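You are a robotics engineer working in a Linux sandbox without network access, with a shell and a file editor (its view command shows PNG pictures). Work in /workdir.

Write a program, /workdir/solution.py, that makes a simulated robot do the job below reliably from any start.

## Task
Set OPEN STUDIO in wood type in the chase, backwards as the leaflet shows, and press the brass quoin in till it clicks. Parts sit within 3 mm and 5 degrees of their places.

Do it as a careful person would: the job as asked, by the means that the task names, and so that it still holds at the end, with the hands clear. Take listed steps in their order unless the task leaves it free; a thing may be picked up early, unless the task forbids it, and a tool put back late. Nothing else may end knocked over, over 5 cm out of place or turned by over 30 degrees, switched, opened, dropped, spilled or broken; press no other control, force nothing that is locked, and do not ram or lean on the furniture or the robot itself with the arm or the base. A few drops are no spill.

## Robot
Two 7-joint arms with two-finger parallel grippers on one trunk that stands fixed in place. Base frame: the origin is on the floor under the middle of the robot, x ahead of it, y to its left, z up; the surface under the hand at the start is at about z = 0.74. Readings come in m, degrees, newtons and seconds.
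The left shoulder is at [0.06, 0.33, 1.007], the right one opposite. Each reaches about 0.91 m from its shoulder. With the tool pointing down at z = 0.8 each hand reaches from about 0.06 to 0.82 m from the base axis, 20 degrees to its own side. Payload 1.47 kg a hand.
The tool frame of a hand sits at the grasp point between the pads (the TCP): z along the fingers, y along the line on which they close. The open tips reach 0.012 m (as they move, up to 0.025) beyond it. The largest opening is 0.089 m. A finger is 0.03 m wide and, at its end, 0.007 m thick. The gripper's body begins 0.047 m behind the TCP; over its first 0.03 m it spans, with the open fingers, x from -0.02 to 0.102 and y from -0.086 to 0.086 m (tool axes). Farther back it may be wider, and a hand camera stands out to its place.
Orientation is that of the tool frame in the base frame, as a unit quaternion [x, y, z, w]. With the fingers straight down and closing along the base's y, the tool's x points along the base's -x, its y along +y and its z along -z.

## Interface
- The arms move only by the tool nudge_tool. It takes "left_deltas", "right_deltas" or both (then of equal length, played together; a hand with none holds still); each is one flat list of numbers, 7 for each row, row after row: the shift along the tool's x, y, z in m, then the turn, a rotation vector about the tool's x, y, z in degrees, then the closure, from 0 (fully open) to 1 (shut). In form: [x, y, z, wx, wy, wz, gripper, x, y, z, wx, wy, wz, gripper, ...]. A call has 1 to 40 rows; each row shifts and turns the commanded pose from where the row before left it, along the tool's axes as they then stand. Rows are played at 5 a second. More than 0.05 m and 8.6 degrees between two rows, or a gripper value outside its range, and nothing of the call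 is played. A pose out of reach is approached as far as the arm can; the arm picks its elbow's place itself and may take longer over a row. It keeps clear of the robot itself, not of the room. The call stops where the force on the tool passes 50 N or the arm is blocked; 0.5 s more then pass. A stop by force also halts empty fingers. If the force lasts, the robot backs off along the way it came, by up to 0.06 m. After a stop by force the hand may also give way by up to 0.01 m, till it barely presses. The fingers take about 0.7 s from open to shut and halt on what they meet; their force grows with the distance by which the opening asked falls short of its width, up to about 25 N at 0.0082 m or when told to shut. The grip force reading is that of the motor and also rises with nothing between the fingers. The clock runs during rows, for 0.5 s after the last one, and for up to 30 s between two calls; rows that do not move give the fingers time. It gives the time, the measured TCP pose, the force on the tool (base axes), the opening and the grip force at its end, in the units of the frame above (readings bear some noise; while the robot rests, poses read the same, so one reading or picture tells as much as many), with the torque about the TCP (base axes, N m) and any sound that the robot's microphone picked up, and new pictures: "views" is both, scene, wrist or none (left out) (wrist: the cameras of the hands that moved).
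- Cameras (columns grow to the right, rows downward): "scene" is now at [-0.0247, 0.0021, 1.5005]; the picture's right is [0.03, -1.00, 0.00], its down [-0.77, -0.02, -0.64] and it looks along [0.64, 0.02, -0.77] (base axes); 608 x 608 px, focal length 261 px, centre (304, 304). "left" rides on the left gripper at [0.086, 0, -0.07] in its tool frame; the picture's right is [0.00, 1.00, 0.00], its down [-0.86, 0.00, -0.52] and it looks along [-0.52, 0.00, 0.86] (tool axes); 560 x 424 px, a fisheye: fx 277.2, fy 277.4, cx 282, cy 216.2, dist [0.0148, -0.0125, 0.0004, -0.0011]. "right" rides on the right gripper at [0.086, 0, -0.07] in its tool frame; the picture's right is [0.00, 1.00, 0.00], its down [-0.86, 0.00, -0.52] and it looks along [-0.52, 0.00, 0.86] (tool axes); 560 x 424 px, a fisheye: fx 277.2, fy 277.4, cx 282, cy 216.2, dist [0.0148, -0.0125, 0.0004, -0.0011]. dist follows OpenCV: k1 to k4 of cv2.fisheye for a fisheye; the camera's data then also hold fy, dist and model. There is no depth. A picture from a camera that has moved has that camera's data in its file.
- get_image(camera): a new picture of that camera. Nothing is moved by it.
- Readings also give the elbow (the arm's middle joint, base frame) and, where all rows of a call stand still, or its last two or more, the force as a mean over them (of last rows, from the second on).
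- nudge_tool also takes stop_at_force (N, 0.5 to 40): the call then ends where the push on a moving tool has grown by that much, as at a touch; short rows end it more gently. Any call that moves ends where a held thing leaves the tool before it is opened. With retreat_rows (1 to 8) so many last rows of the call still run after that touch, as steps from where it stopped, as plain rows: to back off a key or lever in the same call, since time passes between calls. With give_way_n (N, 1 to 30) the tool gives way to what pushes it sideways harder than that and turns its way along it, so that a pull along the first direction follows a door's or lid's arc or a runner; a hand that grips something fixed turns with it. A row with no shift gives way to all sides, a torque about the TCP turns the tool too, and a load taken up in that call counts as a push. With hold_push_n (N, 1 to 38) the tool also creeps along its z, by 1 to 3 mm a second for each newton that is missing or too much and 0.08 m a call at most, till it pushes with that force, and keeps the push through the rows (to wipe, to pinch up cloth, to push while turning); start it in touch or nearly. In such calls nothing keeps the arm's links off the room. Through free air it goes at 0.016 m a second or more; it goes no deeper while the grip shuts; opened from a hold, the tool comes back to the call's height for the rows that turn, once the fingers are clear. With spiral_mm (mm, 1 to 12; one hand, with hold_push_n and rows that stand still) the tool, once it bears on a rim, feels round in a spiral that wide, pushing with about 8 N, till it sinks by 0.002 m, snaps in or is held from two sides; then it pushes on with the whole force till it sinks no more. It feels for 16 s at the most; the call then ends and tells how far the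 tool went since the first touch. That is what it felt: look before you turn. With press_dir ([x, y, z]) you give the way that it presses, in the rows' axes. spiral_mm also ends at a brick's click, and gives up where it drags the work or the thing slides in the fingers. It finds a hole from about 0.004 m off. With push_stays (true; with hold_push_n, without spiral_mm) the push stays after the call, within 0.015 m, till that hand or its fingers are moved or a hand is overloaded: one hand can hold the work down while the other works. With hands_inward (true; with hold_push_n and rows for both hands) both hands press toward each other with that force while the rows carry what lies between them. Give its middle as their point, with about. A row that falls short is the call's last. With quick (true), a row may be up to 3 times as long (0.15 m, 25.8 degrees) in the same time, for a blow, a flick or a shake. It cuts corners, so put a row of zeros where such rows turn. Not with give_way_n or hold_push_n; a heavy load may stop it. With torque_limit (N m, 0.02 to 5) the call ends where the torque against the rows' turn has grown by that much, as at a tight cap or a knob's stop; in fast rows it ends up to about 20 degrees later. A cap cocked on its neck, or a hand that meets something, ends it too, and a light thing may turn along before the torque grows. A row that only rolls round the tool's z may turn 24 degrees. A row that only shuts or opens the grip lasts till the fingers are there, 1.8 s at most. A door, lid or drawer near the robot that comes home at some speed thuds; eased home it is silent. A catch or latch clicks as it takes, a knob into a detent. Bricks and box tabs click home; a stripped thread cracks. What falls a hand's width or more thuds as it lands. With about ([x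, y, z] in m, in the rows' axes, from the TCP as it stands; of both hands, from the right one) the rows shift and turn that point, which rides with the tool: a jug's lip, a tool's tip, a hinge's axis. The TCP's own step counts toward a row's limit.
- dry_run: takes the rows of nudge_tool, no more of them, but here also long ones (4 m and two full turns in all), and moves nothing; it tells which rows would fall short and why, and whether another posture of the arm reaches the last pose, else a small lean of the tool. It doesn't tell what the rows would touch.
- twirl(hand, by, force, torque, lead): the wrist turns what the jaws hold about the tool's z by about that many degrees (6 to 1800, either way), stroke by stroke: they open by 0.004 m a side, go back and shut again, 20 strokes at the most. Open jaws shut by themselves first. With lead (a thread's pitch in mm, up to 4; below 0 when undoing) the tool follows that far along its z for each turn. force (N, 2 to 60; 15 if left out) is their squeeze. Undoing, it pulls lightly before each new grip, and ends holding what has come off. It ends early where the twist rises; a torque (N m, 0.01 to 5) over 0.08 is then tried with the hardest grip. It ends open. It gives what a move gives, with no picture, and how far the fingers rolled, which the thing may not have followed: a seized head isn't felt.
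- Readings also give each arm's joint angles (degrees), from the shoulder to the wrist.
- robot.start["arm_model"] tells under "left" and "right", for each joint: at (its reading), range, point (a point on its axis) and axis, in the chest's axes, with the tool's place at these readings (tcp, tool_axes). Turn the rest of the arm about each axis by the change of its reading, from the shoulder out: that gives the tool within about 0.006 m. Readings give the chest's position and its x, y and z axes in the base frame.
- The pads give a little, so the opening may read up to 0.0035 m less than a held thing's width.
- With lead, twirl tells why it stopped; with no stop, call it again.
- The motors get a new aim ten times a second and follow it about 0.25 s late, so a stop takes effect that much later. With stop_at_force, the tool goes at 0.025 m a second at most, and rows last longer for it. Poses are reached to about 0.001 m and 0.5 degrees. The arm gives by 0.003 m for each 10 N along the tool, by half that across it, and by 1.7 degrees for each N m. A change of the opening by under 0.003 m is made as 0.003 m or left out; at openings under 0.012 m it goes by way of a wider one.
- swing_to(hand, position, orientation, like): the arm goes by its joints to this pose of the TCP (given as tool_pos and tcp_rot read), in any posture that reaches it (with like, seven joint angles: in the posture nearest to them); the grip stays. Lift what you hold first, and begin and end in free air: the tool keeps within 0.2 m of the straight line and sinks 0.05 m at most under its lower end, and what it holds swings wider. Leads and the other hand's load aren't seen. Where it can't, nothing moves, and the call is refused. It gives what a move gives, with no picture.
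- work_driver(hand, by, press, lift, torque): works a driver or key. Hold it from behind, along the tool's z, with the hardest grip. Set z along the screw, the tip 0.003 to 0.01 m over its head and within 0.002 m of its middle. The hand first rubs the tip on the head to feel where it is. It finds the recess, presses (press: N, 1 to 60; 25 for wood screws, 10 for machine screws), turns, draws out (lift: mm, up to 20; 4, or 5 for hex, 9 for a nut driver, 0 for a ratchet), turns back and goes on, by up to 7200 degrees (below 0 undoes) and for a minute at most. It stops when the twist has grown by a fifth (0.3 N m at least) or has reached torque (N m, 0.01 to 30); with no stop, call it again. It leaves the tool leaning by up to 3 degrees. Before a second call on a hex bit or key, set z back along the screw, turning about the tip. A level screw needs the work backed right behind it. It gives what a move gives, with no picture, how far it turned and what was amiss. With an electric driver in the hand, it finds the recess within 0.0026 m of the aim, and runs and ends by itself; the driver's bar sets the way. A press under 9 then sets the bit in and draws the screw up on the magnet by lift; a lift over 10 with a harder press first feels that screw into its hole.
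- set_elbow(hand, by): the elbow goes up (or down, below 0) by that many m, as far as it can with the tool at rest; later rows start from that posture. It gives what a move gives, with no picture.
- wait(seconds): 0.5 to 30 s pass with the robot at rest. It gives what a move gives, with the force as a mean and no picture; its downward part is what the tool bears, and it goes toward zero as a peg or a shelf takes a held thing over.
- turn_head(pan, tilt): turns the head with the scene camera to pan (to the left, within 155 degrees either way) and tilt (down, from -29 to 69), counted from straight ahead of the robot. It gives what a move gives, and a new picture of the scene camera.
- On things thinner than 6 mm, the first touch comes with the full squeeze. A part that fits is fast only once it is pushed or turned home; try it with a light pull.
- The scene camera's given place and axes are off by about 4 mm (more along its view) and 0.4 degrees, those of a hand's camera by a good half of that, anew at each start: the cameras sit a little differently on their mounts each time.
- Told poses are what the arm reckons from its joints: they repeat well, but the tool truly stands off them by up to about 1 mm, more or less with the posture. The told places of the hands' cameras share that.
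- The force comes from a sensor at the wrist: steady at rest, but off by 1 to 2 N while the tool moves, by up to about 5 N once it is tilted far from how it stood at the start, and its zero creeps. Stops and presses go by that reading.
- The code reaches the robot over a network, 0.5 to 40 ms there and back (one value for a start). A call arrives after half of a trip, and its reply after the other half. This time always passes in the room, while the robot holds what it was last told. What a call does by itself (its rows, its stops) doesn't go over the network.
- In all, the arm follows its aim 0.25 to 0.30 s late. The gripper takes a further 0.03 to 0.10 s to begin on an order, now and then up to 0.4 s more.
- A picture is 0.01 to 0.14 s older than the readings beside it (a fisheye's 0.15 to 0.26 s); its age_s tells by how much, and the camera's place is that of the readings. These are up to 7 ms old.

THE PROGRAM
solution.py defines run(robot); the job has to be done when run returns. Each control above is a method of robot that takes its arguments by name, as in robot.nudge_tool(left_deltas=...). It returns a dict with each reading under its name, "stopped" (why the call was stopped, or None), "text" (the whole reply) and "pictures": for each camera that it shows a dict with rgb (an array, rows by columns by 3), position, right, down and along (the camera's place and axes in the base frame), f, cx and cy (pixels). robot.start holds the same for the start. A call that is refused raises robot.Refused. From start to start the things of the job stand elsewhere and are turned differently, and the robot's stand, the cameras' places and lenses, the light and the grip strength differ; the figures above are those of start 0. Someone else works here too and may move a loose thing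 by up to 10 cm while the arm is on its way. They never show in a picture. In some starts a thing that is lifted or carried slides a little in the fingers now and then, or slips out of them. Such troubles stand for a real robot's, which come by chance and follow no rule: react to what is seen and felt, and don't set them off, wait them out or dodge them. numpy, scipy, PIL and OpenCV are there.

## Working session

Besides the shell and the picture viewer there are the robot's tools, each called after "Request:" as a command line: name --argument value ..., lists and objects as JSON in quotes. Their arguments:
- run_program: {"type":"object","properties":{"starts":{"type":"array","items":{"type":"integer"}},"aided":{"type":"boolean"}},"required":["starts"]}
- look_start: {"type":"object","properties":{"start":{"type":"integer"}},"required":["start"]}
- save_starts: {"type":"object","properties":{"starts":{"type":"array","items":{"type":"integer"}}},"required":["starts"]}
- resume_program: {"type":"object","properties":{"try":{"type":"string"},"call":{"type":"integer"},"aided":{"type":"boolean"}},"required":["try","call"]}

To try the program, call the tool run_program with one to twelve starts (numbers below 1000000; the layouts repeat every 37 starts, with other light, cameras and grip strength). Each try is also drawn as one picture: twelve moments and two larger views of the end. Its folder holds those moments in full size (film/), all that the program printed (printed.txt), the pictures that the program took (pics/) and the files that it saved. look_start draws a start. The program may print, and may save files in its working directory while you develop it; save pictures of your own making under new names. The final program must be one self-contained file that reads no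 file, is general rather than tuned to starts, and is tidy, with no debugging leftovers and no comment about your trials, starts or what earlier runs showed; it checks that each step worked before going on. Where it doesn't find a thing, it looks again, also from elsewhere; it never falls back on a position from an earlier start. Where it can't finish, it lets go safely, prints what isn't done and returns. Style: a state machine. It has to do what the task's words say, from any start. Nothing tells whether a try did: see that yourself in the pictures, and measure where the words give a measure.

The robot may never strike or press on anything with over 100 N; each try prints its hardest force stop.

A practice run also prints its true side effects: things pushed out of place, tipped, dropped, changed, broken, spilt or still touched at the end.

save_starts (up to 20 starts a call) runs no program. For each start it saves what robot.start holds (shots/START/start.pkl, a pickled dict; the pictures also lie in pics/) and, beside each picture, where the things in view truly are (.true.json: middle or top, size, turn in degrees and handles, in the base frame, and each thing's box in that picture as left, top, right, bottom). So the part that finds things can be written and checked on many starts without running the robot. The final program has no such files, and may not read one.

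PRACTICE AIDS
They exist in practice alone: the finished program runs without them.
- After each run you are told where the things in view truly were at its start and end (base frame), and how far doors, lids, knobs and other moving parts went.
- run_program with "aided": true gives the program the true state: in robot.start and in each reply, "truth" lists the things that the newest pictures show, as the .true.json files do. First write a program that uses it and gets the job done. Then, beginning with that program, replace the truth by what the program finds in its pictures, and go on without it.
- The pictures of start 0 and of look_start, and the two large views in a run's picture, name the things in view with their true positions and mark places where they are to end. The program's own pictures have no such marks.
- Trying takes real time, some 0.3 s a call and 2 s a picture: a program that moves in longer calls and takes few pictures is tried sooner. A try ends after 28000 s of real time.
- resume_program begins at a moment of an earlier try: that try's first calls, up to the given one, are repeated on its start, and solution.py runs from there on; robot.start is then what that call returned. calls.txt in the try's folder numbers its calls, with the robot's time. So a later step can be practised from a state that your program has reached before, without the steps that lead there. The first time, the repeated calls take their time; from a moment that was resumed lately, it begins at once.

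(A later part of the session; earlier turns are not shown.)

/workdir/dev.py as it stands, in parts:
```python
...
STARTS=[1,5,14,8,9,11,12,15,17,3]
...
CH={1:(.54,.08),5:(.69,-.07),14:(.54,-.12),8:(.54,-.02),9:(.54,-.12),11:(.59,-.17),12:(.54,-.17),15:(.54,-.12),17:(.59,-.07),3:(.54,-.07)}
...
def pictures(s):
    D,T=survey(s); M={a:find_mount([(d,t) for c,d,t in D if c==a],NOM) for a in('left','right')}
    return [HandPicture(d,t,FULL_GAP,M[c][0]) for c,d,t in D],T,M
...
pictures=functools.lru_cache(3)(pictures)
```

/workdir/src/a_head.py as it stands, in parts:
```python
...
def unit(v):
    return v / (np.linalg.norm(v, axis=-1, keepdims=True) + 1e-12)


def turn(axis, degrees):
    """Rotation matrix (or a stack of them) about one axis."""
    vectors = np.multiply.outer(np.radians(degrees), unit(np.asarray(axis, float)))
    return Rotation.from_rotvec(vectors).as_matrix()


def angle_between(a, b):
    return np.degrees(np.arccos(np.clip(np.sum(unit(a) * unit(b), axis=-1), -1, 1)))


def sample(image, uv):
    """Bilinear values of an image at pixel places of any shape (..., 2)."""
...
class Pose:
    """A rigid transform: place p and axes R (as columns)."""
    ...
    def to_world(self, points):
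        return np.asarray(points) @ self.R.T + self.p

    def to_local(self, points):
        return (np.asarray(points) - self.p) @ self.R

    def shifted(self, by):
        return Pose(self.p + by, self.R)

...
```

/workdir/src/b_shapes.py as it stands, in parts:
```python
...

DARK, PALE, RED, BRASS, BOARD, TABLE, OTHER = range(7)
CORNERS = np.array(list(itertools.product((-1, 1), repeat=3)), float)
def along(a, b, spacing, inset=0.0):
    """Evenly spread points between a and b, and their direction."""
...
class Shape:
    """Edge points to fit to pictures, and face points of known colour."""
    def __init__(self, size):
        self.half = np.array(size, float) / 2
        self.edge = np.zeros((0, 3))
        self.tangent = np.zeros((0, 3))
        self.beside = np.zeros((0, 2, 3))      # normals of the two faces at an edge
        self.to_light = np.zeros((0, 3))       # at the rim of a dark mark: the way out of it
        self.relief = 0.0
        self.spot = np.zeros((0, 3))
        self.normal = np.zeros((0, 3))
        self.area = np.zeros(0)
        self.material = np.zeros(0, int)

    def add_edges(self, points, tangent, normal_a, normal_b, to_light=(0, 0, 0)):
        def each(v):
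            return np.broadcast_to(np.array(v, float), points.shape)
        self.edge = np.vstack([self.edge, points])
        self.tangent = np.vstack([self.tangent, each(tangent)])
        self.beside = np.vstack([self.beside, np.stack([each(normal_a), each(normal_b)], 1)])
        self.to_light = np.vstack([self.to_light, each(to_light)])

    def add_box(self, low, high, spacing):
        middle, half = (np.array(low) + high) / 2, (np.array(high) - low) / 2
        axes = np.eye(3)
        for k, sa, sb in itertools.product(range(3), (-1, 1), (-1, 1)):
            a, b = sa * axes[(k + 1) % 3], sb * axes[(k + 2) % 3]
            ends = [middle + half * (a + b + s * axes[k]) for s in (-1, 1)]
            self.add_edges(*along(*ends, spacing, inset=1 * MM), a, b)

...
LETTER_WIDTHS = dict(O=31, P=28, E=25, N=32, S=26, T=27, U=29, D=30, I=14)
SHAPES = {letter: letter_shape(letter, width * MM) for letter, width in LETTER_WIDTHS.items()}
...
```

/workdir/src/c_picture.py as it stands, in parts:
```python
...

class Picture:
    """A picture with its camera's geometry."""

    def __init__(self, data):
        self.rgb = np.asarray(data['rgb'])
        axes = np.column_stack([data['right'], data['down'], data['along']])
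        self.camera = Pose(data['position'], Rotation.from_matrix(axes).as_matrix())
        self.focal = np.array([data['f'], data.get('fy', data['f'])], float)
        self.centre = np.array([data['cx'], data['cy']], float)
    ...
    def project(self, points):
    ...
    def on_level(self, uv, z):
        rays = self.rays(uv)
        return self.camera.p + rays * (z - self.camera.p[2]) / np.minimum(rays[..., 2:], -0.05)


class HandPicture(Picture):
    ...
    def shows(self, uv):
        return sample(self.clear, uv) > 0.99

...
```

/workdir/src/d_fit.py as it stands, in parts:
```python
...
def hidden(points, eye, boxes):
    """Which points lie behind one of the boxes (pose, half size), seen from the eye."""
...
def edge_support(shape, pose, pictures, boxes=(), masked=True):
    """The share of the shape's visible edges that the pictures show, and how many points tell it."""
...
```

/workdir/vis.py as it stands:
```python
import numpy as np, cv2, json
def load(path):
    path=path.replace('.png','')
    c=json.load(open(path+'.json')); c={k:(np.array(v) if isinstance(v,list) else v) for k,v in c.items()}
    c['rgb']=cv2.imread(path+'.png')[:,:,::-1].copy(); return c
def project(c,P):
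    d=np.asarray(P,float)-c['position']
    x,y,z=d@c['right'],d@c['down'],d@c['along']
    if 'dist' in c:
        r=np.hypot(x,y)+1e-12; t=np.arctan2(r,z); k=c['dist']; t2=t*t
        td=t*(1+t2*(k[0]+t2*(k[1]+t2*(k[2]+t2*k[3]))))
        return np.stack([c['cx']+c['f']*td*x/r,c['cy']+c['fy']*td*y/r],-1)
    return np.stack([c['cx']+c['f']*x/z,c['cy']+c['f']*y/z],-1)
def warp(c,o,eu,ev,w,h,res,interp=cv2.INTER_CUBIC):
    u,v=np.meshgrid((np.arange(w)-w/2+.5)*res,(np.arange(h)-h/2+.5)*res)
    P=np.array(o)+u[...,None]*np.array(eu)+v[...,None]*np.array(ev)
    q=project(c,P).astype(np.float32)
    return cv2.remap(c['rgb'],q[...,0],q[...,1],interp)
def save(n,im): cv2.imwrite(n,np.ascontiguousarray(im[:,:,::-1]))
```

View /tmp/a.png

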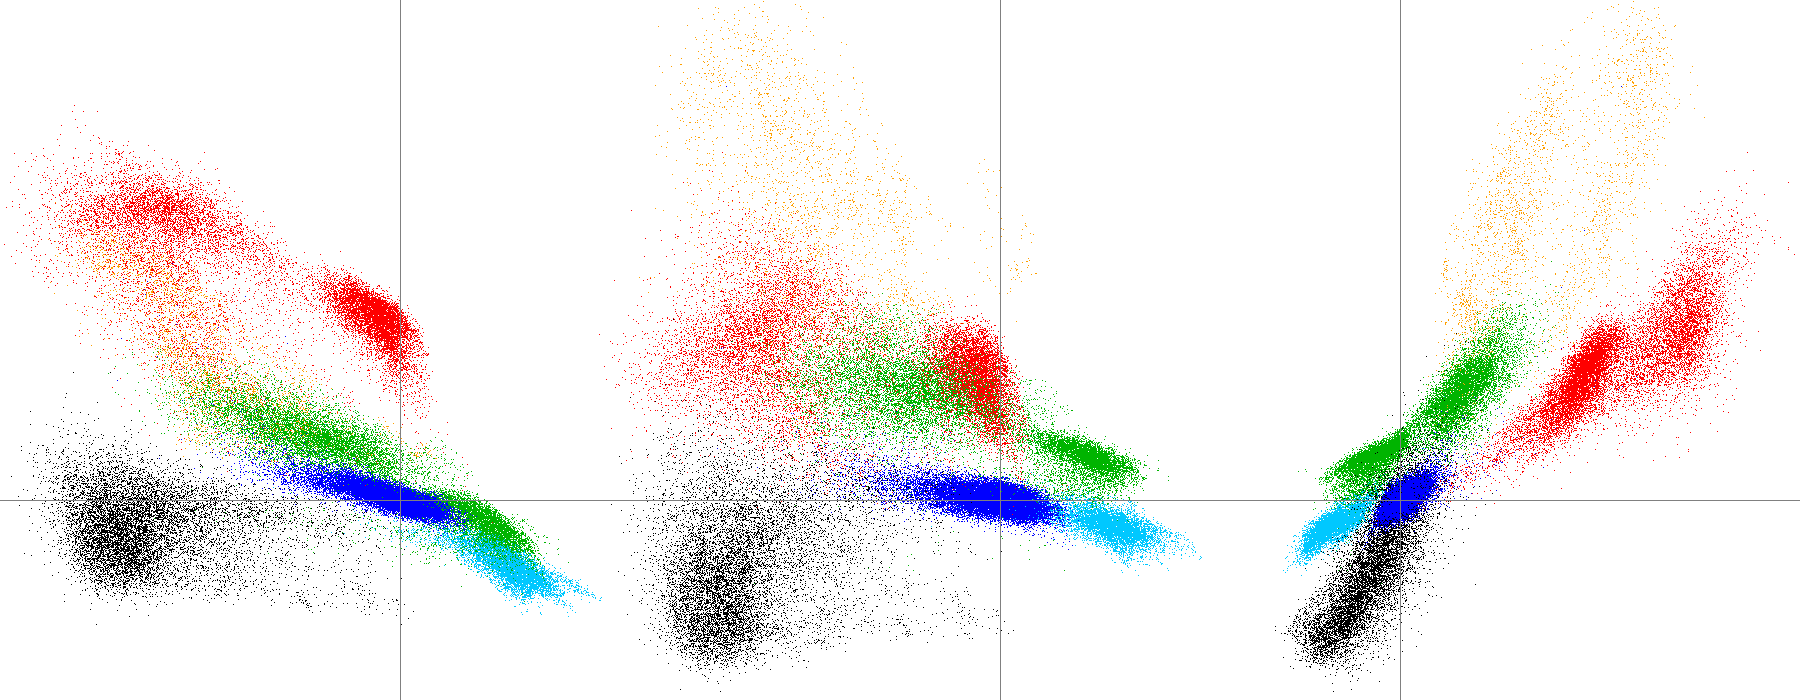

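```bash
cd /workdir && python3 - <<'EOF'
s=open('src/b_shapes.py').read()
s=s.replace("DARK, PALE, RED, BRASS, BOARD, TABLE, OTHER = range(7)","DARK, PALE, RED, BRASS, GROUND = range(5)")
open('src/b_shapes.py','w').write(s)
c=open('src/c_picture.py').read()
c=c.replace('''class Picture:''','''# A colour is (lightness, red over green, green over blue) in logarithms, taken against the board's.
# Each material: its range of lightness; mean, slope with lightness and spread of either hue; its weight.
COLOURS = ((DARK, (-2.4, -0.6), (-0.05, 0.00, 0.060), (-0.14, 0.00, 0.130), 1.0),
           (DARK, (-0.6, -0.1), (-0.11, 0.00, 0.045), (-0.22, 0.00, 0.080), 0.3),
           (PALE, (-1.0, 0.55), (0.020, -0.17, 0.030), (0.155, -0.17, 0.055), 0.5),
           (RED, (-1.8, 0.15), (0.240, -0.14, 0.060), (0.230, -0.08, 0.090), 0.5),
           (BRASS, (-1.7, 0.20), (0.040, -0.22, 0.070), (0.500, -0.15, 0.160), 0.7),
           (GROUND, (-0.6, 0.80), (-0.01, -0.15, 0.024), (-0.005, -0.10, 0.036), 1.0))
TABLE_COLOUR = np.array([0.44, -0.10, -0.055])


def colour_of(rgb):
    red, green, blue = np.moveaxis(np.log(rgb + 8.0), -1, 0)
    return np.stack([(red + green + blue) / 3, red - green, green - blue], -1)


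def material_shares(colour):
    """For each material, how likely each pixel is to show it."""
    light = colour[..., 0]
    shares = np.zeros((5, *light.shape), np.float32)
    for material, (low, high), *hues, weight in COLOURS:
        a, b = ((colour[..., k + 1] - mean - slope * light) / spread for k, (mean, slope, spread) in enumerate(hues))
        misfit = (a * a + b * b - 1.2 * a * b) / 0.64 + ((light - np.clip(light, low, high)) / 0.12) ** 2
        shares[material] += weight / (hues[0][2] * hues[1][2]) * (1 + misfit / 8) ** -5
    return shares / (shares.sum(0) + 0.15)


class Picture:''')
open('src/c_picture.py','w').write(c)
EOF
cat > src/e_bench.py <<'EOF'


# ------------------------------------------------------ what is on the bench

CHASE_OUTER = np.array([191, 166]) * MM
CHASE_INNER = np.array([159, 134]) * MM
CHASE_FLOOR, CHASE_WALL = 4 * MM, 10 * MM
BOARD_SIZE = np.array([0.8, 0.3, 0.012])
LEAFLET_SIZE, LEAFLET_LEAN = np.array([0.42, 0.30]), 18
STOCK = dict(O=2, P=1, E=1, N=1, S=1, T=1, U=1, D=1, I=1, spacer=2, stick=2, quoin=1)
SAME_BOTH_WAYS = ('O', 'N', 'S', 'I', 'spacer', 'stick', 'quoin')
FAMILIES = (((DARK, PALE), tuple(LETTER_WIDTHS)), ((RED,), ('spacer', 'stick')), ((BRASS,), ('quoin',)))
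FACES_UP = [np.eye(3), turn((0, 1, 0), 90), turn((0, 1, 0), -90),
            turn((1, 0, 0), 90), turn((1, 0, 0), -90), turn((0, 1, 0), 180)]


def slab_shape(size, low, high, spacing):
    shape = Shape((*size, high - low))
    shape.add_box((*-size / 2, low), (*size / 2, high), spacing)
    return shape


def leaflet_foot_shape():
    shape = Shape((*LEAFLET_SIZE, 0))
    shape.add_edges(*along((-0.2, 0, 0), (0.2, 0, 0), 3 * MM), UP, UP, (0, 1, 0))
    return shape


CHASE = slab_shape(CHASE_OUTER, -CHASE_FLOOR, CHASE_WALL, 2 * MM)
BOARD = slab_shape(BOARD_SIZE[:2], -BOARD_SIZE[2], 0, 5 * MM)
LEAFLET_FOOT = leaflet_foot_shape()


def find_slab(scene, size, z):
    """Where a dark, level rectangle lies in a picture of the head's camera, and how well it matches."""
    step, rim = 4 * MM, 0.03
    grid = np.stack(np.meshgrid(np.arange(0.1, 1.25, step), np.arange(-0.9, 0.9, step), [z], indexing='ij'), -1)[:, :, 0]
    colour = colour_of(sample(scene.rgb.astype(np.float32), scene.project(grid)))
    tone = (colour @ (0.5, 1, 1) if size[0] < 0.3 else colour[..., 0]).astype(np.float32)
    best = (-1, None)
    for yaw in range(-120, -59, 2):
        axes = turn(UP, yaw)[:2, :2]
        reach = np.ceil(np.abs(axes) @ (size / 2 + rim) / step).astype(int)
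        cells = np.stack(np.meshgrid(*[np.arange(-n, n + 1) * step for n in reach], indexing='ij'), -1)
        outside = (np.abs(cells @ axes) - size / 2).max(-1)
        match = np.nan_to_num(cv2.matchTemplate(tone, (outside > 0).astype(np.float32), cv2.TM_CCOEFF_NORMED,
                                                mask=(outside < rim).astype(np.float32)), posinf=0)
        peak = np.unravel_index(match.argmax(), match.shape)
        if match[peak] > best[0]:
            best = (match[peak], Pose(grid[tuple(peak + reach)], turn(UP, yaw)))
    return best


def box_distance(points, box):
    """How far points lie outside a box (pose, half size); below 0 inside."""
    beyond = np.abs(box[0].to_local(points)) - box[1]
    return np.linalg.norm(np.maximum(beyond, 0), axis=-1) + np.minimum(beyond.max(-1), 0)


def levelled(R):
    """The nearest axes of which one stands straight up."""
    k = np.abs(R[2]).argmax()
    axis = R[:, k] * np.sign(R[2, k])
    return turn(np.cross(axis, UP), angle_between(axis, UP)) @ R


def slant(R):
    """The angle by which a block is off lying on one of its faces."""
    return np.degrees(np.arccos(min(np.abs(R[2]).max(), 1)))


def colour_evidence(shape, places, axes, pictures, boxes=()):
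    """For many poses: the area (mm2) whose colour speaks for the shape less that against, and all its area."""
    evidence, area, views = np.zeros((3, len(places)))
    points = places[:, None] + shape.spot @ axes.transpose(0, 2, 1)
    for picture in pictures:
        sight = np.einsum('ki,kij->kj', unit(picture.camera.p - places), axes)
        weight = np.maximum(sight @ shape.normal.T, 0) * shape.area
        which, spot = np.nonzero(weight)
        weight, seen = weight[which, spot], points[which, spot]
        u, v = np.clip(np.round(picture.project(seen)), 0, np.array(picture.clear.shape[::-1]) - 1).astype(int).T
        clear = picture.clear[v, u] * ~hidden(seen, picture.camera.p, boxes)
        evidence += np.bincount(which, weight * clear * picture.votes[shape.material[spot], v, u], len(places))
        shown = np.bincount(which, weight * clear, len(places))
        area += shown
        views += shown / np.bincount(which, weight, len(places))
    views = np.maximum(views, 0.7)
    return evidence / views, area / views


class Part:
    """One piece of type or furniture, and where it was last seen."""

    def __init__(self, kind, pose):
        self.kind, self.shape, self.pose = kind, SHAPES[kind], pose
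        if kind not in LETTER_WIDTHS and pose.tilt > 90:
            self.pose = Pose(pose.p, pose.R @ turn((1, 0, 0), 180))
        self.colour = self.edges = self.evidence = 0.0

    @property
    def box(self):
        return self.pose, self.shape.half

    @property
    def merit(self):
        return self.evidence * self.edges ** 2

    @property
    def confirmed(self):
        return self.colour > 0.35 and self.edges > 0.5

    def judge(self, pictures, boxes=()):
        """Note how well pictures bear the pose out."""
        evidence, area = colour_evidence(self.shape, self.pose.p[None], self.pose.R[None], pictures, boxes)
        self.evidence, self.colour = max(evidence[0], 0), evidence[0] / max(area[0], 100)
        self.edges = edge_support(self.shape, self.pose, pictures, boxes)[0]
        return self


class Bench:
    """What is known of the work: chase (middle of its floor), board (middle of its top), leaflet and parts."""

    def __init__(self, chase, board):
        self.chase, self.board = chase, board
        self.leaflet = board @ Pose((0, BOARD_SIZE[1] / 2 + 0.02, -BOARD_SIZE[2]))
        self.loose, self.in_forme = [], []
        self.random = np.random.default_rng(0)

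    @property
    def table_z(self):
        return self.board.p[2] - BOARD_SIZE[2]

    def off_board(self, points):
        return (np.abs(self.board.to_local(points)[..., :2]) - BOARD_SIZE[:2] / 2).max(-1)

    def off_chase(self, points, size=CHASE_OUTER):
        return (np.abs(self.chase.to_local(points)[..., :2]) - size / 2).max(-1)

    def ground_under(self, points):
        return np.select([self.off_chase(points, CHASE_INNER + 0.004) < 0, self.off_chase(points) < 0,
                          self.off_board(points) < 0],
                         [self.chase.p[2], self.chase.p[2] + CHASE_WALL, self.board.p[2]], self.table_z)

    def chase_boxes(self):
        outer, inner, boxes = CHASE_OUTER / 2, CHASE_INNER / 2, []
        wall, z = (outer - inner) / 2, CHASE_WALL / 2
        for s in (-1, 1):
            boxes += [((s * (inner[0] + wall[0]), 0, z), (wall[0], outer[1], z)),
                      ((0, s * (inner[1] + wall[1]), z), (outer[0], wall[1], z))]
        return [(self.chase @ Pose(middle), np.array(half)) for middle, half in boxes]

    def board_box(self):
        return self.board @ Pose((0, 0, -BOARD_SIZE[2] / 2)), BOARD_SIZE / 2

    def leaflet_box(self):
        half = np.array([LEAFLET_SIZE[0] / 2 + 0.04, 0.05, LEAFLET_SIZE[1] / 2])
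        return self.leaflet @ Pose((0, 0, 0), turn((1, 0, 0), -LEAFLET_LEAN)) @ Pose((0, *half[1:])), half

    def boxes_near(self, point, but=None, within=0.07):
        """The things that may hide what lies at a point."""
        boxes = [part.box for part in self.loose + self.in_forme if part is not but]
        return [box for box in boxes + self.chase_boxes() + [self.board_box()] if box_distance(point, box) < within]

    # ---- the fixed things

    def read_colours(self, picture):
        """Give a picture its votes for each material, with the board and the table as the standard."""
        uv = np.stack(np.meshgrid(*[np.arange(0, n, 6) for n in picture.clear.shape[::-1]]), -1).reshape(-1, 2)
        points = picture.on_level(uv, self.board.p[2])
        off = self.off_board(points)
        plain = (picture.shows(uv) & (self.off_chase(points) > 0.025) & (np.abs(off) > 0.015) & (off < 0.15)
                 & (self.board.to_local(points)[:, 1] < BOARD_SIZE[1] / 2))
        colour = colour_of(picture.smooth)
        values = sample(colour, uv) - np.outer(off > 0, TABLE_COLOUR)
        shares = material_shares(colour - np.median(values[plain] if plain.sum() > 30 else values, axis=0))
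        picture.votes = 2 * shares - 1
        picture.votes[PALE] += 0.5 * shares[GROUND]
        picture.shares = shares

    def measure_fixed_things(self, pictures):
        """Fit chase, board and leaflet; tells whether the first two were seen."""
        coarse = (15, 12, 8, 5, 3, 2, 1.5, 1, 1)
        chase = fit(CHASE, self.chase, pictures, (0.03, 0.03, 0.002, 0.01, 0.01, 5), coarse)
        board = Pose((*self.board.p[:2], chase.p[2] - CHASE_FLOOR), self.board.R)
        board = fit(BOARD, board, pictures, LEVEL, coarse)
        self.chase, self.board = chase, board
        feet = [fit(LEAFLET_FOOT, board @ Pose((0, BOARD_SIZE[1] / 2 + behind, -BOARD_SIZE[2])), pictures,
                    (1e-4, 0.02, 1e-5, 0.01, 0.01, 3), coarse[2:-2], axes=board.R) for behind in (0.02, 0.03, 0.04)]
        self.leaflet = min(feet, key=lambda foot: board.to_local(foot.p)[1])
        return min(edge_support(CHASE, chase, pictures)[0], edge_support(BOARD, board, pictures)[0]) > 0.3

    # ---- the loose parts

    def views_of(self, shape, pose, pictures, least=0.45):
        """The pictures that show a part best, the best first."""
        points = pose.to_world(shape.edge[::7])
        boxes = self.boxes_near(pose.p, within=0.05) if False else ()
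        share = np.array([picture.shows(picture.project(points)).mean() for picture in pictures])
        distance = np.array([np.linalg.norm(picture.camera.p - pose.p) for picture in pictures])
        order = np.argsort(distance / (share + 0.01))
        return [pictures[k] for k in order[:4] if share[k] > least and distance[k] < 0.42]

    def laid_flat(self, shape, pose, eye):
        """The pose moved along the line of sight till it lies flat on the ground."""
        R = levelled(pose.R)
        z = self.ground_under(pose.p) + np.abs(R[2]) @ shape.half
        return Pose(eye + (pose.p - eye) * (z - eye[2]) / (pose.p[2] - eye[2]), R)

    def settle(self, kind, pose, pictures, boxes, reaches=(3, 2, 1.5, 1, 1)):
        """The part that the pictures show near a pose: lying flat, unless they clearly say otherwise."""
        shape = SHAPES[kind]
        free = Part(kind, fit(shape, pose, pictures, FREE, reaches, boxes)).judge(pictures, boxes)
        corners = free.pose.to_world(shape.edge)
        sunk = np.min(corners[:, 2] - self.ground_under(corners))
        free.evidence *= 0.9 if abs(sunk) < 5 * MM or self.off_chase(free.pose.p) < 0.02 else 0.6
        if slant(free.pose.R) > 12:
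            return free
        flat = self.laid_flat(shape, free.pose, pictures[0].camera.p)
        flat = Part(kind, fit(shape, flat, pictures, LEVEL, (2, 1.5, 1), boxes)).judge(pictures, boxes)
        return max(flat, free, key=lambda part: part.merit)

    def unexplained_patches(self, picture, materials):
        """Patches of a picture in a part's colours where no known thing is: (rank, pixel) for each."""
        mask = ((picture.shares[list(materials)].sum(0) > 0.55) * picture.clear).astype(np.uint8)
        if PALE in materials:
            mask = cv2.morphologyEx(mask, cv2.MORPH_CLOSE, np.ones((3, 3), np.uint8))
        known = [part.box for part in self.loose + self.in_forme]
        if DARK in materials:
            iron = self.hull_mask(picture, [(self.chase, np.append(CHASE_OUTER / 2, CHASE_WALL))])
            mask[(iron > 0) & (picture.shares[PALE] < 0.4)] = 0
        mask[self.hull_mask(picture, known) > 0] = 0
        count, labels, stats, middles = cv2.connectedComponentsWithStats(
            cv2.morphologyEx(mask, cv2.MORPH_OPEN, np.ones((3, 3), np.uint8)))
        cut = set(np.unique(labels[cv2.erode(picture.clear, np.ones((5, 5))) == 0]))
        patches = []
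        for k in range(1, count):
            place = picture.on_level(middles[k], self.board.p[2] + 0.01)
            distance = np.linalg.norm(place - picture.camera.p)
            area = stats[k, cv2.CC_STAT_AREA] * (distance / MM / picture.focal[0]) ** 2
            if (distance > 0.40 or not 200 < area < 9000 or self.off_board(place) > 0.2
                    or self.board.to_local(place)[1] > BOARD_SIZE[1] / 2 + 0.1
                    or hidden(place[None], picture.camera.p, [self.leaflet_box()])[0]
                    or picture.shares[materials[-1]][labels == k].mean() < 0.2):
                continue
            patches.append((distance + 0.2 * (k in cut), middles[k]))
        return patches

    @staticmethod
    def hull_mask(picture, boxes):
        mask = np.zeros(picture.clear.shape, np.uint8)
        for pose, half in boxes:
            corners = CORNERS * (half + 2 * MM)
            outline = np.vstack([np.linspace(a, b, 5) for a, b in itertools.combinations(corners, 2)])
            cv2.fillConvexPoly(mask, cv2.convexHull(np.round(picture.project(pose.to_world(outline))).astype(np.int32)), 1)
        return mask

    def likely_axes(self, kind, place):
        """Ways a part may lie at a place: on any face, or tipped over an edge of the board."""
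        faces = FACES_UP if kind in LETTER_WIDTHS else FACES_UP[:2] + FACES_UP[3:4] * (kind != 'stick')
        yaws = turn(UP, np.arange(0, 360 if kind in LETTER_WIDTHS else 180, 4 if kind == 'stick' else 10))
        axes = [yaws @ face for face in faces]
        local = self.board.to_local(place)
        for k in (0, 1):
            if abs(abs(local[k]) - BOARD_SIZE[k] / 2) < 0.04:
                hinge = np.cross(UP, self.board.R[:, k]) * np.sign(local[k])
                axes += [turn(hinge, tip) @ yaws for tip in ((7,) if kind == 'stick' else (18, 30))]
        return np.concatenate(axes)

    def identify(self, picture, pixel, kinds, pictures):
        """The part that best explains a patch of a picture, if any does."""
        place = picture.on_level(pixel, self.board.p[2] + 0.008)
        boxes = self.boxes_near(place, within=0.04)
        views = [picture] + [view for view in self.views_of(SHAPES['O'], Pose(place), pictures) if view is not picture][:2]
        guesses = []
        for kind in kinds:
            shape, axes = SHAPES[kind], self.likely_axes(kind, place)
            above = np.abs(axes[:, 2]) @ shape.half
            flat = np.abs(axes[:, 2]).max(1) > 0.999
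            for ground in {float(self.ground_under(place + shift)) for shift in 0.012 * CORNERS}:
                places = picture.on_level(pixel, (np.where(flat, ground, self.table_z) + above)[:, None])
                evidence = colour_evidence(shape, places, axes, views[:1])[0]
                guesses += [(evidence[k], kind, Pose(places[k], axes[k])) for k in self.distinct_best(evidence, axes)]
        guesses = sorted(guesses, key=lambda guess: -guess[0])[:14]
        guesses = [self.climb(kind, pose, views) for _, kind, pose in guesses]
        guesses = sorted(guesses, key=lambda guess: -guess[0])[:6]
        parts = []
        for evidence, kind, pose in guesses:
            views = self.views_of(SHAPES[kind], pose, pictures)
            if views and evidence > max(100, 0.6 * guesses[0][0]):
                parts.append(self.settle(kind, pose, views, boxes))
        return max((part for part in parts if part.confirmed), key=lambda part: part.merit, default=None)

    @staticmethod
    def distinct_best(evidence, axes, count=3):
        chosen = []
        for k in np.argsort(-evidence)[:60]:
            if len(chosen) < count and all(np.sum(axes[k] * axes[j]) < 2.5 for j in chosen):
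                chosen.append(k)
        return chosen

    def climb(self, kind, pose, pictures):
        """Improve a rough pose by its colours, in a random search that narrows."""
        shape, place, axes = SHAPES[kind], pose.p, pose.R
        spin = np.radians(6) * min(1, 0.03 / shape.half.max())
        for width in (1.3, 1, 0.7, 0.45, 0.3):
            steps = self.random.normal(size=(40, 6)) * width * (self.random.random((40, 6)) < 0.6)
            steps[0] = 0
            places = place + steps[:, :3] * (3 * MM, 3 * MM, 1.5 * MM)
            turned = Rotation.from_rotvec(steps[:, 3:] * spin * (0.5, 0.5, 1)).as_matrix() @ axes
            evidence = colour_evidence(shape, places, turned, pictures)[0]
            best = evidence.argmax()
            place, axes = places[best], turned[best]
        return evidence[best], kind, Pose(place, axes)

    def discover(self, pictures):
        """Add the parts that the pictures show and that aren't known yet."""
        for materials, kinds in FAMILIES:
            tried = []
            while True:
                patches = [(rank, k, pixel) for k, picture in enumerate(pictures)
                           for rank, pixel in self.unexplained_patches(picture, materials)
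                           if not any(j == k and np.linalg.norm(pixel - old) < 4 for j, old in tried)]
                for _, k, pixel in sorted(patches, key=lambda patch: patch[0]):
                    tried.append((k, pixel))
                    part = self.identify(pictures[k], pixel, kinds, pictures)
                    if part and all(box_distance(part.pose.p, other.box) > 0 for other in self.loose + self.in_forme):
                        self.loose.append(part)
                        break
                else:
                    break
EOF
cat >> dev.py <<'EOF'
def bench_of(s):
    P,T,M=pictures(s); sc=Picture(vis.load(f'/workdir/runs/007_start{s}/pics/003_scene'))
    (m1,c),(m2,b)=find_slab(sc,CHASE_OUTER,0.762),find_slab(sc,BOARD_SIZE[:2],0.752)
    B=Bench(c.shifted((0,0,-0.006)),b); ok=B.measure_fixed_things(P)
    for p in P: B.read_colours(p)
    return B,P,T,(m1,m2,ok,c.p-B.chase.p,b.p-B.board.p)
EOF
cat > /tmp/det.py <<'EOF'
import sys,time; sys.path.insert(0,'/workdir')
from dev import *
for s in map(int,sys.argv[1:]):
    t0=time.time(); B,P,T,i=bench_of(s); t1=time.time()
    print('start',s,np.round(i[:3],2),i[3]*1000,i[4]*1000,'chase',(B.chase.p-(*CH[s],.756))*1000,'board',(B.board.p-(*CH[s],.752))*1000,round(B.board.yaw,1),'leaf',B.board.to_local(B.leaflet.p)*1000,round(B.leaflet.yaw,1))
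    B.discover(P); print(' times',round(t1-t0,1),round(time.time()-t1,1),len(B.loose))
    left=[t for t in T if kind(t)]
    for p in B.loose:
        t=min([t for t in T if kind(t)],key=lambda t:np.linalg.norm(p.pose.p-t['centre'])); e=(p.pose.p-t['centre'])*1000
        per=180 if p.kind in SAME_BOTH_WAYS else 360; dy=(p.pose.yaw-t['yaw']+per/2)%per-per/2
        if t in left: left.remove(t)
        if kind(t)!=p.kind or abs(e).max()>2 or abs(dy)>2 or t['tilt'] or p.pose.tilt>1 or p.edges<.62 or p.colour<.5:
            print('  ',p.kind,kind(t),e,round(dy,1),'tilt',round(p.pose.tilt),t['tilt'],np.array([p.colour,p.edges]))
    print('   missing',[(kind(t),t['tilt']) for t in left])
EOF
export OMP_NUM_THREADS=1; python3 /tmp/det.py 1 5 14 8 9 > /tmp/o1 2>&1 & python3 /tmp/det.py 11 12 15 17 3 > /tmp/o2 2>&1; wait; cat /tmp/o1 /tmp/o2
```

```text
start 1 [0.95 0.46 1.  ] [0.46 4.22 7.4 ] [-9.12  4.29  1.4 ] chase [-0.46 -0.22 -1.4 ] board [65.12 -0.29 -1.4 ] -90.1 leaf [ -0.   180.21 -12.  ] -88.5
 times 19.7 11.0 15
   E E [-0.96  0.06 -0.6 ] 0.9 tilt 1 0 [0.55 0.72]
   I I [-0.33  0.42 -0.17] 0.2 tilt 0 0 [0.42 0.72]
   spacer spacer [-0.28 -0.7  -1.4 ] 25.0 tilt 90 90 [0.83 0.81]
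   quoin quoin [-0.09 -0.27 -1.4 ] 0.3 tilt 0 0 [0.48 0.6 ]
   missing []
start 5 [0.94 0.46 1.  ] [ 5.4  -2.3   6.95] [-3.83 -2.18  0.96] chase [ 0.6   0.3  -0.95] board [65.83  0.18 -0.96] -90.0 leaf [  0.   179.31 -12.  ] -90.4
 times 19.6 10.3 15
   I I [-0.03  0.1  -1.46] -0.5 tilt 0 0 [0.49 0.76]
   O O [0.59 0.21 0.07] 0.5 tilt 1 0 [0.52 0.77]
   S S [ 0.49 -0.06  0.15] 0.2 tilt 1 0 [0.49 0.76]
   missing []
start 14 [0.9  0.44 1.  ] [ 4.37 -0.32  6.97] [-0.88 -0.2   0.97] chase [-0.37  0.32 -0.97] board [64.88  0.2  -0.97] -90.1 leaf [ -0.   179.36 -12.  ] -88.2
 times 17.4 11.4 15
   T S [ 0.47  0.03 -0.47] -9.4 tilt 90 90 [0.83 0.76]
   N N [-0.04  0.36  0.73] -0.5 tilt 1 0 [0.53 0.62]
   O O [-0.48 -0.32 -1.43] -0.2 tilt 20 20 [0.61 0.72]
   E E [ 0.2   0.08 -0.09] -0.7 tilt 1 0 [0.6  0.75]
   stick stick [-0.44 -0.25 -0.32] 0.1 tilt 9 8 [0.96 0.89]
   spacer spacer [-0.58 -0.12  0.73] -0.1 tilt 1 0 [0.98 0.83]
   quoin quoin [-0.15 -0.14  0.8 ] -0.2 tilt 87 0 [0.63 0.5 ]
   missing []
start 8 [0.96 0.55 1.  ] [-5.12 -8.05  6.98] [-10.72  -3.03   0.98] chase [ 1.12  0.05 -0.98] board [66.72 -0.97 -0.98] -90.1 leaf [ -0.   180.13 -12.  ] -88.4
 times 7.5 10.8 15
   O O [ 0.58 -0.39 -0.13] -0.3 tilt 1 0 [0.65 0.75]
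   N N [ 1.88  1.12 -0.29] -0.5 tilt 17 17 [0.64 0.67]
   U U [ 0.68 -0.98 -0.62] -0.0 tilt 1 0 [0.61 0.74]
   I I [ 0.99 -0.12 -1.48] -0.4 tilt 0 0 [0.49 0.63]
   E E [ 1.12 -1.04 -1.48] 0.3 tilt 0 0 [0.47 0.6 ]
   spacer spacer [1.72 0.41 0.01] 0.5 tilt 1 0 [0.94 0.83]
   stick stick [ 0.51 -0.86 -0.15] -0.1 tilt 2 0 [0.94 0.93]
   stick stick [-0.48 -0.18  3.27] -0.2 tilt 2 0 [0.91 0.84]
   quoin quoin [ 1.51 -0.75 -0.98] -0.1 tilt 0 0 [0.43 0.58]
   missing []
start 9 [0.95 0.52 1.  ] [ 0.49 -4.16  7.4 ] [-9.07 -8.07  1.41] chase [-0.49  0.16 -1.4 ] board [65.07  0.07 -1.41] -90.1 leaf [ -0.   168.86 -12.  ] -94.7
 times 7.1 11.1 15
   O O [-0.5   0.04 -0.65] -0.7 tilt 1 0 [0.56 0.73]
   S S [-0.05  0.7  -0.26] 0.3 tilt 26 27 [0.57 0.68]
   I I [-0.33  0.39 -0.07] 0.3 tilt 0 0 [0.44 0.74]
   stick stick [-1.   -0.25  1.01] 0.2 tilt 1 0 [0.9  0.86]
   stick stick [-0.18  0.52 -0.09] -0.4 tilt 2 0 [0.91 0.86]
   spacer spacer [-0.66 -0.07  0.53] -0.3 tilt 1 0 [0.95 0.86]
   spacer spacer [-0.94  0.02  0.18] -0.3 tilt 1 0 [0.96 0.79]
   quoin quoin [-0.44  0.02 -0.45] 0.3 tilt 0 0 [0.4  0.55]
   missing []
Traceback (most recent call last):
  File "/tmp/det.py", line 4, in <module>
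    t0=time.time(); B,P,T,i=bench_of(s); t1=time.time()
                            ~~~~~~~~^^^
  File "/workdir/dev.py", line 33, in bench_of
    P,T,M=pictures(s); sc=Picture(vis.load(f'/workdir/runs/007_start{s}/pics/003_scene'))
                                  ~~~~~~~~^^^^^^^^^^^^^^^^^^^^^^^^^^^^^^^^^^^^^^^^^^^^^^
  File "/workdir/vis.py", line 4, in load
    c=json.load(open(path+'.json')); c={k:(np.array(v) if isinstance(v,list) else v) for k,v in c.items()}
                ~~~~^^^^^^^^^^^^^^
FileNotFoundError: [Errno 2] No such file or directory: '/workdir/runs/007_start11/pics/003_scene.json'
```

```bash
cd /workdir && sed -i "s#Picture(vis.load(f'/workdir/runs/007_start{s}/pics/003_scene'))#Picture(vis.load(sorted(glob.glob(f'/workdir/runs/007_start{s}/pics/*_scene.png'))[-1]))#" dev.py && sed -i '1i import os; os.environ["OMP_NUM_THREADS"]=os.environ["OPENBLAS_NUM_THREADS"]="1"' dev.py && cat > /tmp/ch.py <<'EOF'
import sys; sys.path.insert(0,'/workdir')
from dev import *
import copy
def sub(sh,m):
    s=copy.copy(sh)
    for a in('edge','tangent','beside','to_light'): setattr(s,a,getattr(sh,a)[m])
    return s
R={}; acc={}
for s in STARTS:
    P,T,M=pictures(s); pose=Pose((*CH[s],.756),turn(UP,-90)); pose=fit(CHASE,pose,P,LEVEL,(2,1,1))
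    E=CHASE.edge
    for zn,z in(('top',0.01),('bot',-0.004)):
        for k in(0,1):
            for sg in(-1,1):
                m=(abs(E[:,2]-z)<1e-5)&(abs(E[:,k]-sg*CHASE_OUTER[k]/2)<1e-5)
                fr=[1e-5,1e-5,.004 if zn=='top' else 1e-5,.01,.01,.01]; fr[k]=.004
                q=fit(sub(CHASE,m),pose,P,fr,(2,1.5,1),axes=pose.R); d=pose.to_local(q.p)*1000
                R.setdefault((zn,k,sg),[]).append([d[k]*sg,d[2],edge_support(sub(CHASE,m),q,P)[0]])
for k,v in R.items(): print(k,np.mean(v,0),np.std(v,0))
P,T,M=pictures(14); B=Bench(Pose((*CH[14],.756),turn(UP,-90)),Pose((CH[14][0]+.065,CH[14][1],.752),turn(UP,-90)))
ims=[]
C=np.array([(0,0,0),(0,220,0),(255,0,0),(255,200,0),(90,90,255)],float)
for p in (P[2],P[3],P[8]):
    B.read_colours(p); im=np.einsum('mhw,mc->hwc',p.shares,C)+(1-p.shares.sum(0))[...,None]*255
    ims.append(np.vstack([p.rgb,im.astype(np.uint8)]))
vis.save('/tmp/a.png',np.hstack(ims))
EOF
python3 /tmp/ch.py
```

```text
('top', 0, -1) [-0.14 -1.41  0.81] [0.2  0.68 0.03]
('top', 0, 1) [-0.21 -1.08  0.84] [0.23 0.57 0.06]
('top', 1, -1) [-1.24  0.23  0.78] [0.67 3.03 0.08]
('top', 1, 1) [ 0.19 -0.83  0.87] [0.23 0.45 0.05]
('bot', 0, -1) [-0.49 -0.    0.82] [0.42 0.   0.08]
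('bot', 0, 1) [-0.29 -0.    0.92] [0.36 0.   0.05]
('bot', 1, -1) [-0.13  0.    0.48] [0.66 0.   0.05]
('bot', 1, 1) [0. 0. 0.] [0. 0. 0.]
```

View /tmp/a.png

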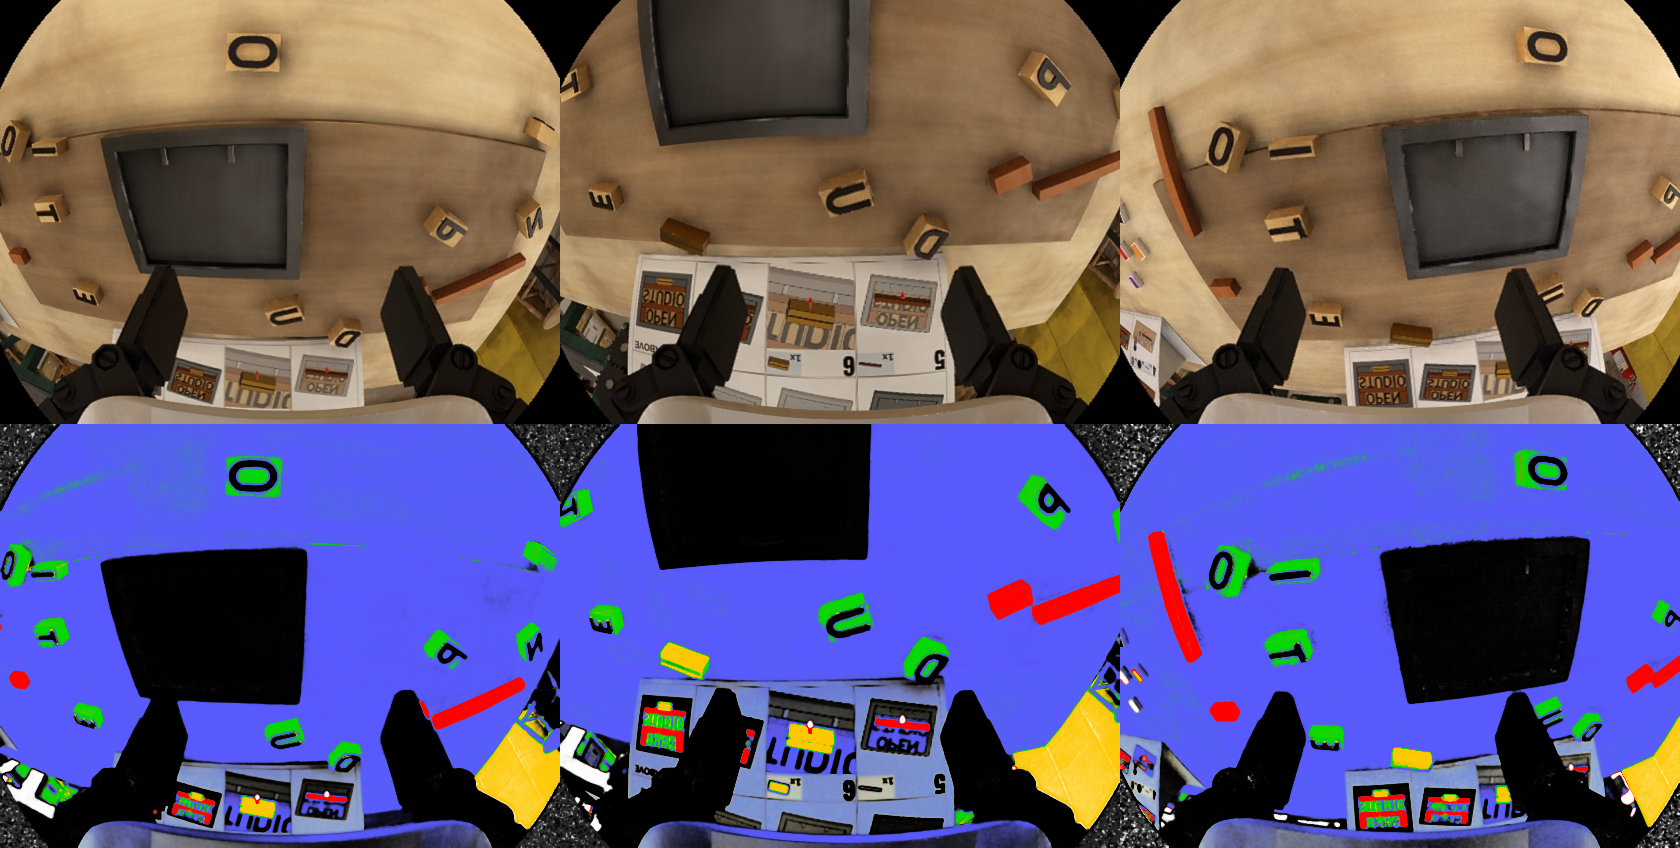

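```bash
cd /workdir && python3 - <<'EOF'
s=open('src/e_bench.py').read()
s=s.replace("CHASE = slab_shape(CHASE_OUTER, -CHASE_FLOOR, CHASE_WALL, 2 * MM)","CHASE = slab_shape(CHASE_OUTER, -CHASE_FLOOR, CHASE_WALL - 1.1 * MM, 2 * MM)      # its rim is bevelled")
s=s.replace("        return max(flat, free, key=lambda part: part.merit)","        near = slant(free.pose.R) < 2.5 and np.linalg.norm(free.pose.p - flat.pose.p) < 4 * MM\n        return flat if flat.merit > (0.6 if near else 1) * free.merit else free")
s=s.replace("        boxes = self.boxes_near(pose.p, within=0.05) if False else ()\n","")
s=s.replace("for yaw in range(-120, -59, 2):","for yaw in range(-120, -59, 3):")
open('src/e_bench.py','w').write(s)
EOF
python3 /tmp/det.py 1 5 14 8 9 > /tmp/o1 2>&1 & python3 /tmp/det.py 11 12 15 17 3 > /tmp/o2 2>&1; wait; cat /tmp/o1 /tmp/o2
```

```text
start 1 [0.95 0.46 1.  ] [0.37 4.22 6.38] [-8.79  4.21  0.38] chase [-0.37 -0.22 -0.38] board [64.79 -0.21 -0.38] -90.1 leaf [ -0.   179.64 -12.  ] -88.5
 times 18.9 11.9 15
   I I [-0.36  0.39 -0.88] 0.3 tilt 0 0 [0.44 0.71]
   spacer spacer [-0.44 -0.15 -0.38] -12.4 tilt 90 90 [0.83 0.84]
   quoin quoin [-0.51 -0.12 -0.39] 0.5 tilt 0 0 [0.5  0.61]
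   missing []
start 5 [0.94 0.46 1.  ] [ 5.38 -2.28  5.83] [-3.52 -2.43 -0.16] chase [0.62 0.28 0.17] board [65.52  0.43  0.16] -90.0 leaf [  0.   178.25 -12.  ] -90.4
 times 17.8 11.5 15
   I I [ 0.09  0.65 -0.34] -0.5 tilt 0 0 [0.46 0.76]
   S S [ 0.43  0.   -0.34] 0.1 tilt 0 0 [0.49 0.75]
   quoin quoin [0.43 0.18 0.16] 0.4 tilt 0 0 [0.66 0.62]
   missing []
start 14 [0.9  0.44 1.  ] [ 4.35 -0.29  6.06] [-0.37 -0.42  0.06] chase [-0.35  0.29 -0.06] board [64.37  0.42 -0.06] -90.1 leaf [  0.   179.04 -12.  ] -88.2
 times 19.0 12.2 15
   S S [ 3.44 -0.44 -0.06] 31.9 tilt 90 90 [0.82 0.78]
   N N [-0.2   0.72 -0.56] -0.6 tilt 0 0 [0.54 0.57]
   O O [-0.48 -0.32 -1.42] -0.2 tilt 20 20 [0.61 0.72]
   stick stick [-0.44 -0.25 -0.32] 0.1 tilt 9 8 [0.96 0.89]
   quoin quoin [-0.15 -0.14  0.79] -0.2 tilt 87 0 [0.63 0.5 ]
   missing []
start 8 [0.96 0.55 1.  ] [-5.31 -8.01  6.1 ] [-10.45  -3.71   0.1 ] chase [ 1.31  0.01 -0.1 ] board [66.45 -0.29 -0.1 ] -90.1 leaf [ -0.   179.71 -12.  ] -88.5
 times 6.1 11.5 15
   N N [ 1.88  1.12 -0.29] -0.5 tilt 17 17 [0.64 0.67]
   I I [ 0.82 -0.34 -0.6 ] -0.3 tilt 0 0 [0.48 0.63]
   E E [ 0.81 -0.95 -0.6 ] 0.1 tilt 0 0 [0.48 0.62]
   stick stick [-0.48 -0.2   3.27] -0.2 tilt 2 0 [0.91 0.84]
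   quoin quoin [ 1.03 -0.85 -0.1 ] 0.1 tilt 0 0 [0.44 0.56]
   missing []
start 9 [0.95 0.52 1.  ] [ 0.51 -4.17  6.37] [-7.21 -8.03  0.37] chase [-0.51  0.17 -0.37] board [63.21  0.03 -0.37] -89.9 leaf [ -0.   159.92 -12.  ] -90.0
 times 6.0 12.3 15
   S S [-0.05  0.7  -0.26] 0.3 tilt 26 27 [0.57 0.68]
   I I [-0.29  0.04 -0.87] 0.4 tilt 0 0 [0.46 0.74]
   quoin quoin [-0.5  -0.23 -0.37] 0.3 tilt 0 0 [0.42 0.55]
   missing []
start 11 [0.89 0.42 1.  ] [ 7.11 -5.95  5.18] [-0.2  -3.36 -0.82] chase [-1.11 -0.05  0.82] board [62.2   1.36  0.82] -89.9 leaf [ -0.   159.97 -12.  ] -90.1
 times 17.0 12.3 15
   N N [-0.59 -0.38  0.32] -1.5 tilt 0 0 [0.54 0.61]
   D D [ 0.07 -0.2  -0.25] -0.1 tilt 35 34 [0.56 0.62]
   quoin quoin [-0.87  0.37  0.82] -0.1 tilt 0 0 [0.55 0.56]
   missing []
start 12 [0.93 0.42 1.  ] [ 0.04 -6.09  6.14] [-4.65 -2.72  0.15] chase [-0.04  0.09 -0.14] board [64.65  0.72 -0.15] -90.1 leaf [  0.   161.26 -12.  ] -89.5
 times 17.9 11.8 15
   O O [-0.2   0.63 -0.08] -0.3 tilt 25 25 [0.53 0.73]
   N N [ 0.    0.29 -0.65] -0.5 tilt 0 0 [0.45 0.71]
   D O [-0.16 -0.02 -0.65] 179.6 tilt 0 0 [0.46 0.65]
   I I [-0.55 -0.38 -0.65] 0.1 tilt 0 0 [0.47 0.74]
   U U [-0.43 -0.07 -0.65] -0.8 tilt 0 0 [0.48 0.71]
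   stick stick [-0.57  0.81  0.37] 0.1 tilt 6 6 [0.96 0.83]
   quoin quoin [-0.44  0.03 -0.15] -0.5 tilt 0 0 [0.62 0.61]
   missing []
start 15 [0.95 0.46 1.  ] [8.08 0.15 6.2 ] [-0.68 -4.44  0.21] chase [-0.08 -0.15 -0.2 ] board [64.68  0.44 -0.21] -90.2 leaf [ -0.   158.31 -12.  ] -90.1
 times 16.9 12.2 15
   U U [ 0.12 -0.37 -0.8 ] 0.3 tilt 21 22 [0.46 0.78]
   I I [-0.46 -0.79 -0.16] -1.1 tilt 24 25 [0.67 0.73]
   S S [ 0.14 -0.02 -0.71] -0.0 tilt 0 0 [0.49 0.71]
   stick stick [-6.1  -1.11 -0.2 ] -0.0 tilt 0 0 [0.79 0.77]
   quoin quoin [-0.13 -0.09 -0.21] 0.8 tilt 0 0 [0.66 0.62]
   missing []
start 17 [0.94 0.47 1.  ] [10.94 -1.91  5.54] [ 3.28 -2.35 -0.46] chase [-0.94 -0.09  0.46] board [62.72  0.35  0.46] -90.0 leaf [ -0.   160.35 -12.  ] -90.5
 times 7.0 11.9 15
   N N [-0.88 -0.27  0.2 ] 0.3 tilt 28 27 [0.59 0.73]
   E E [-0.49  0.25 -0.04] -0.1 tilt 0 0 [0.46 0.79]
   stick stick [-9.37  2.31  0.46] 0.0 tilt 0 0 [0.83 0.76]
   missing []
start 3 [0.95 0.5  1.  ] [  3.59 -10.06   7.12] [ -4.9  -10.04   1.12] chase [ 0.41  0.06 -1.12] board [64.9   0.04 -1.12] -90.1 leaf [  0.   176.09 -12.  ] -91.4
 times 6.2 13.0 15
   I I [ 0.54 -0.64 -1.62] 0.6 tilt 0 0 [0.47 0.71]
   stick stick [ 0.15 -1.36 -1.03] 0.5 tilt 6 6 [0.89 0.83]
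   missing []
```

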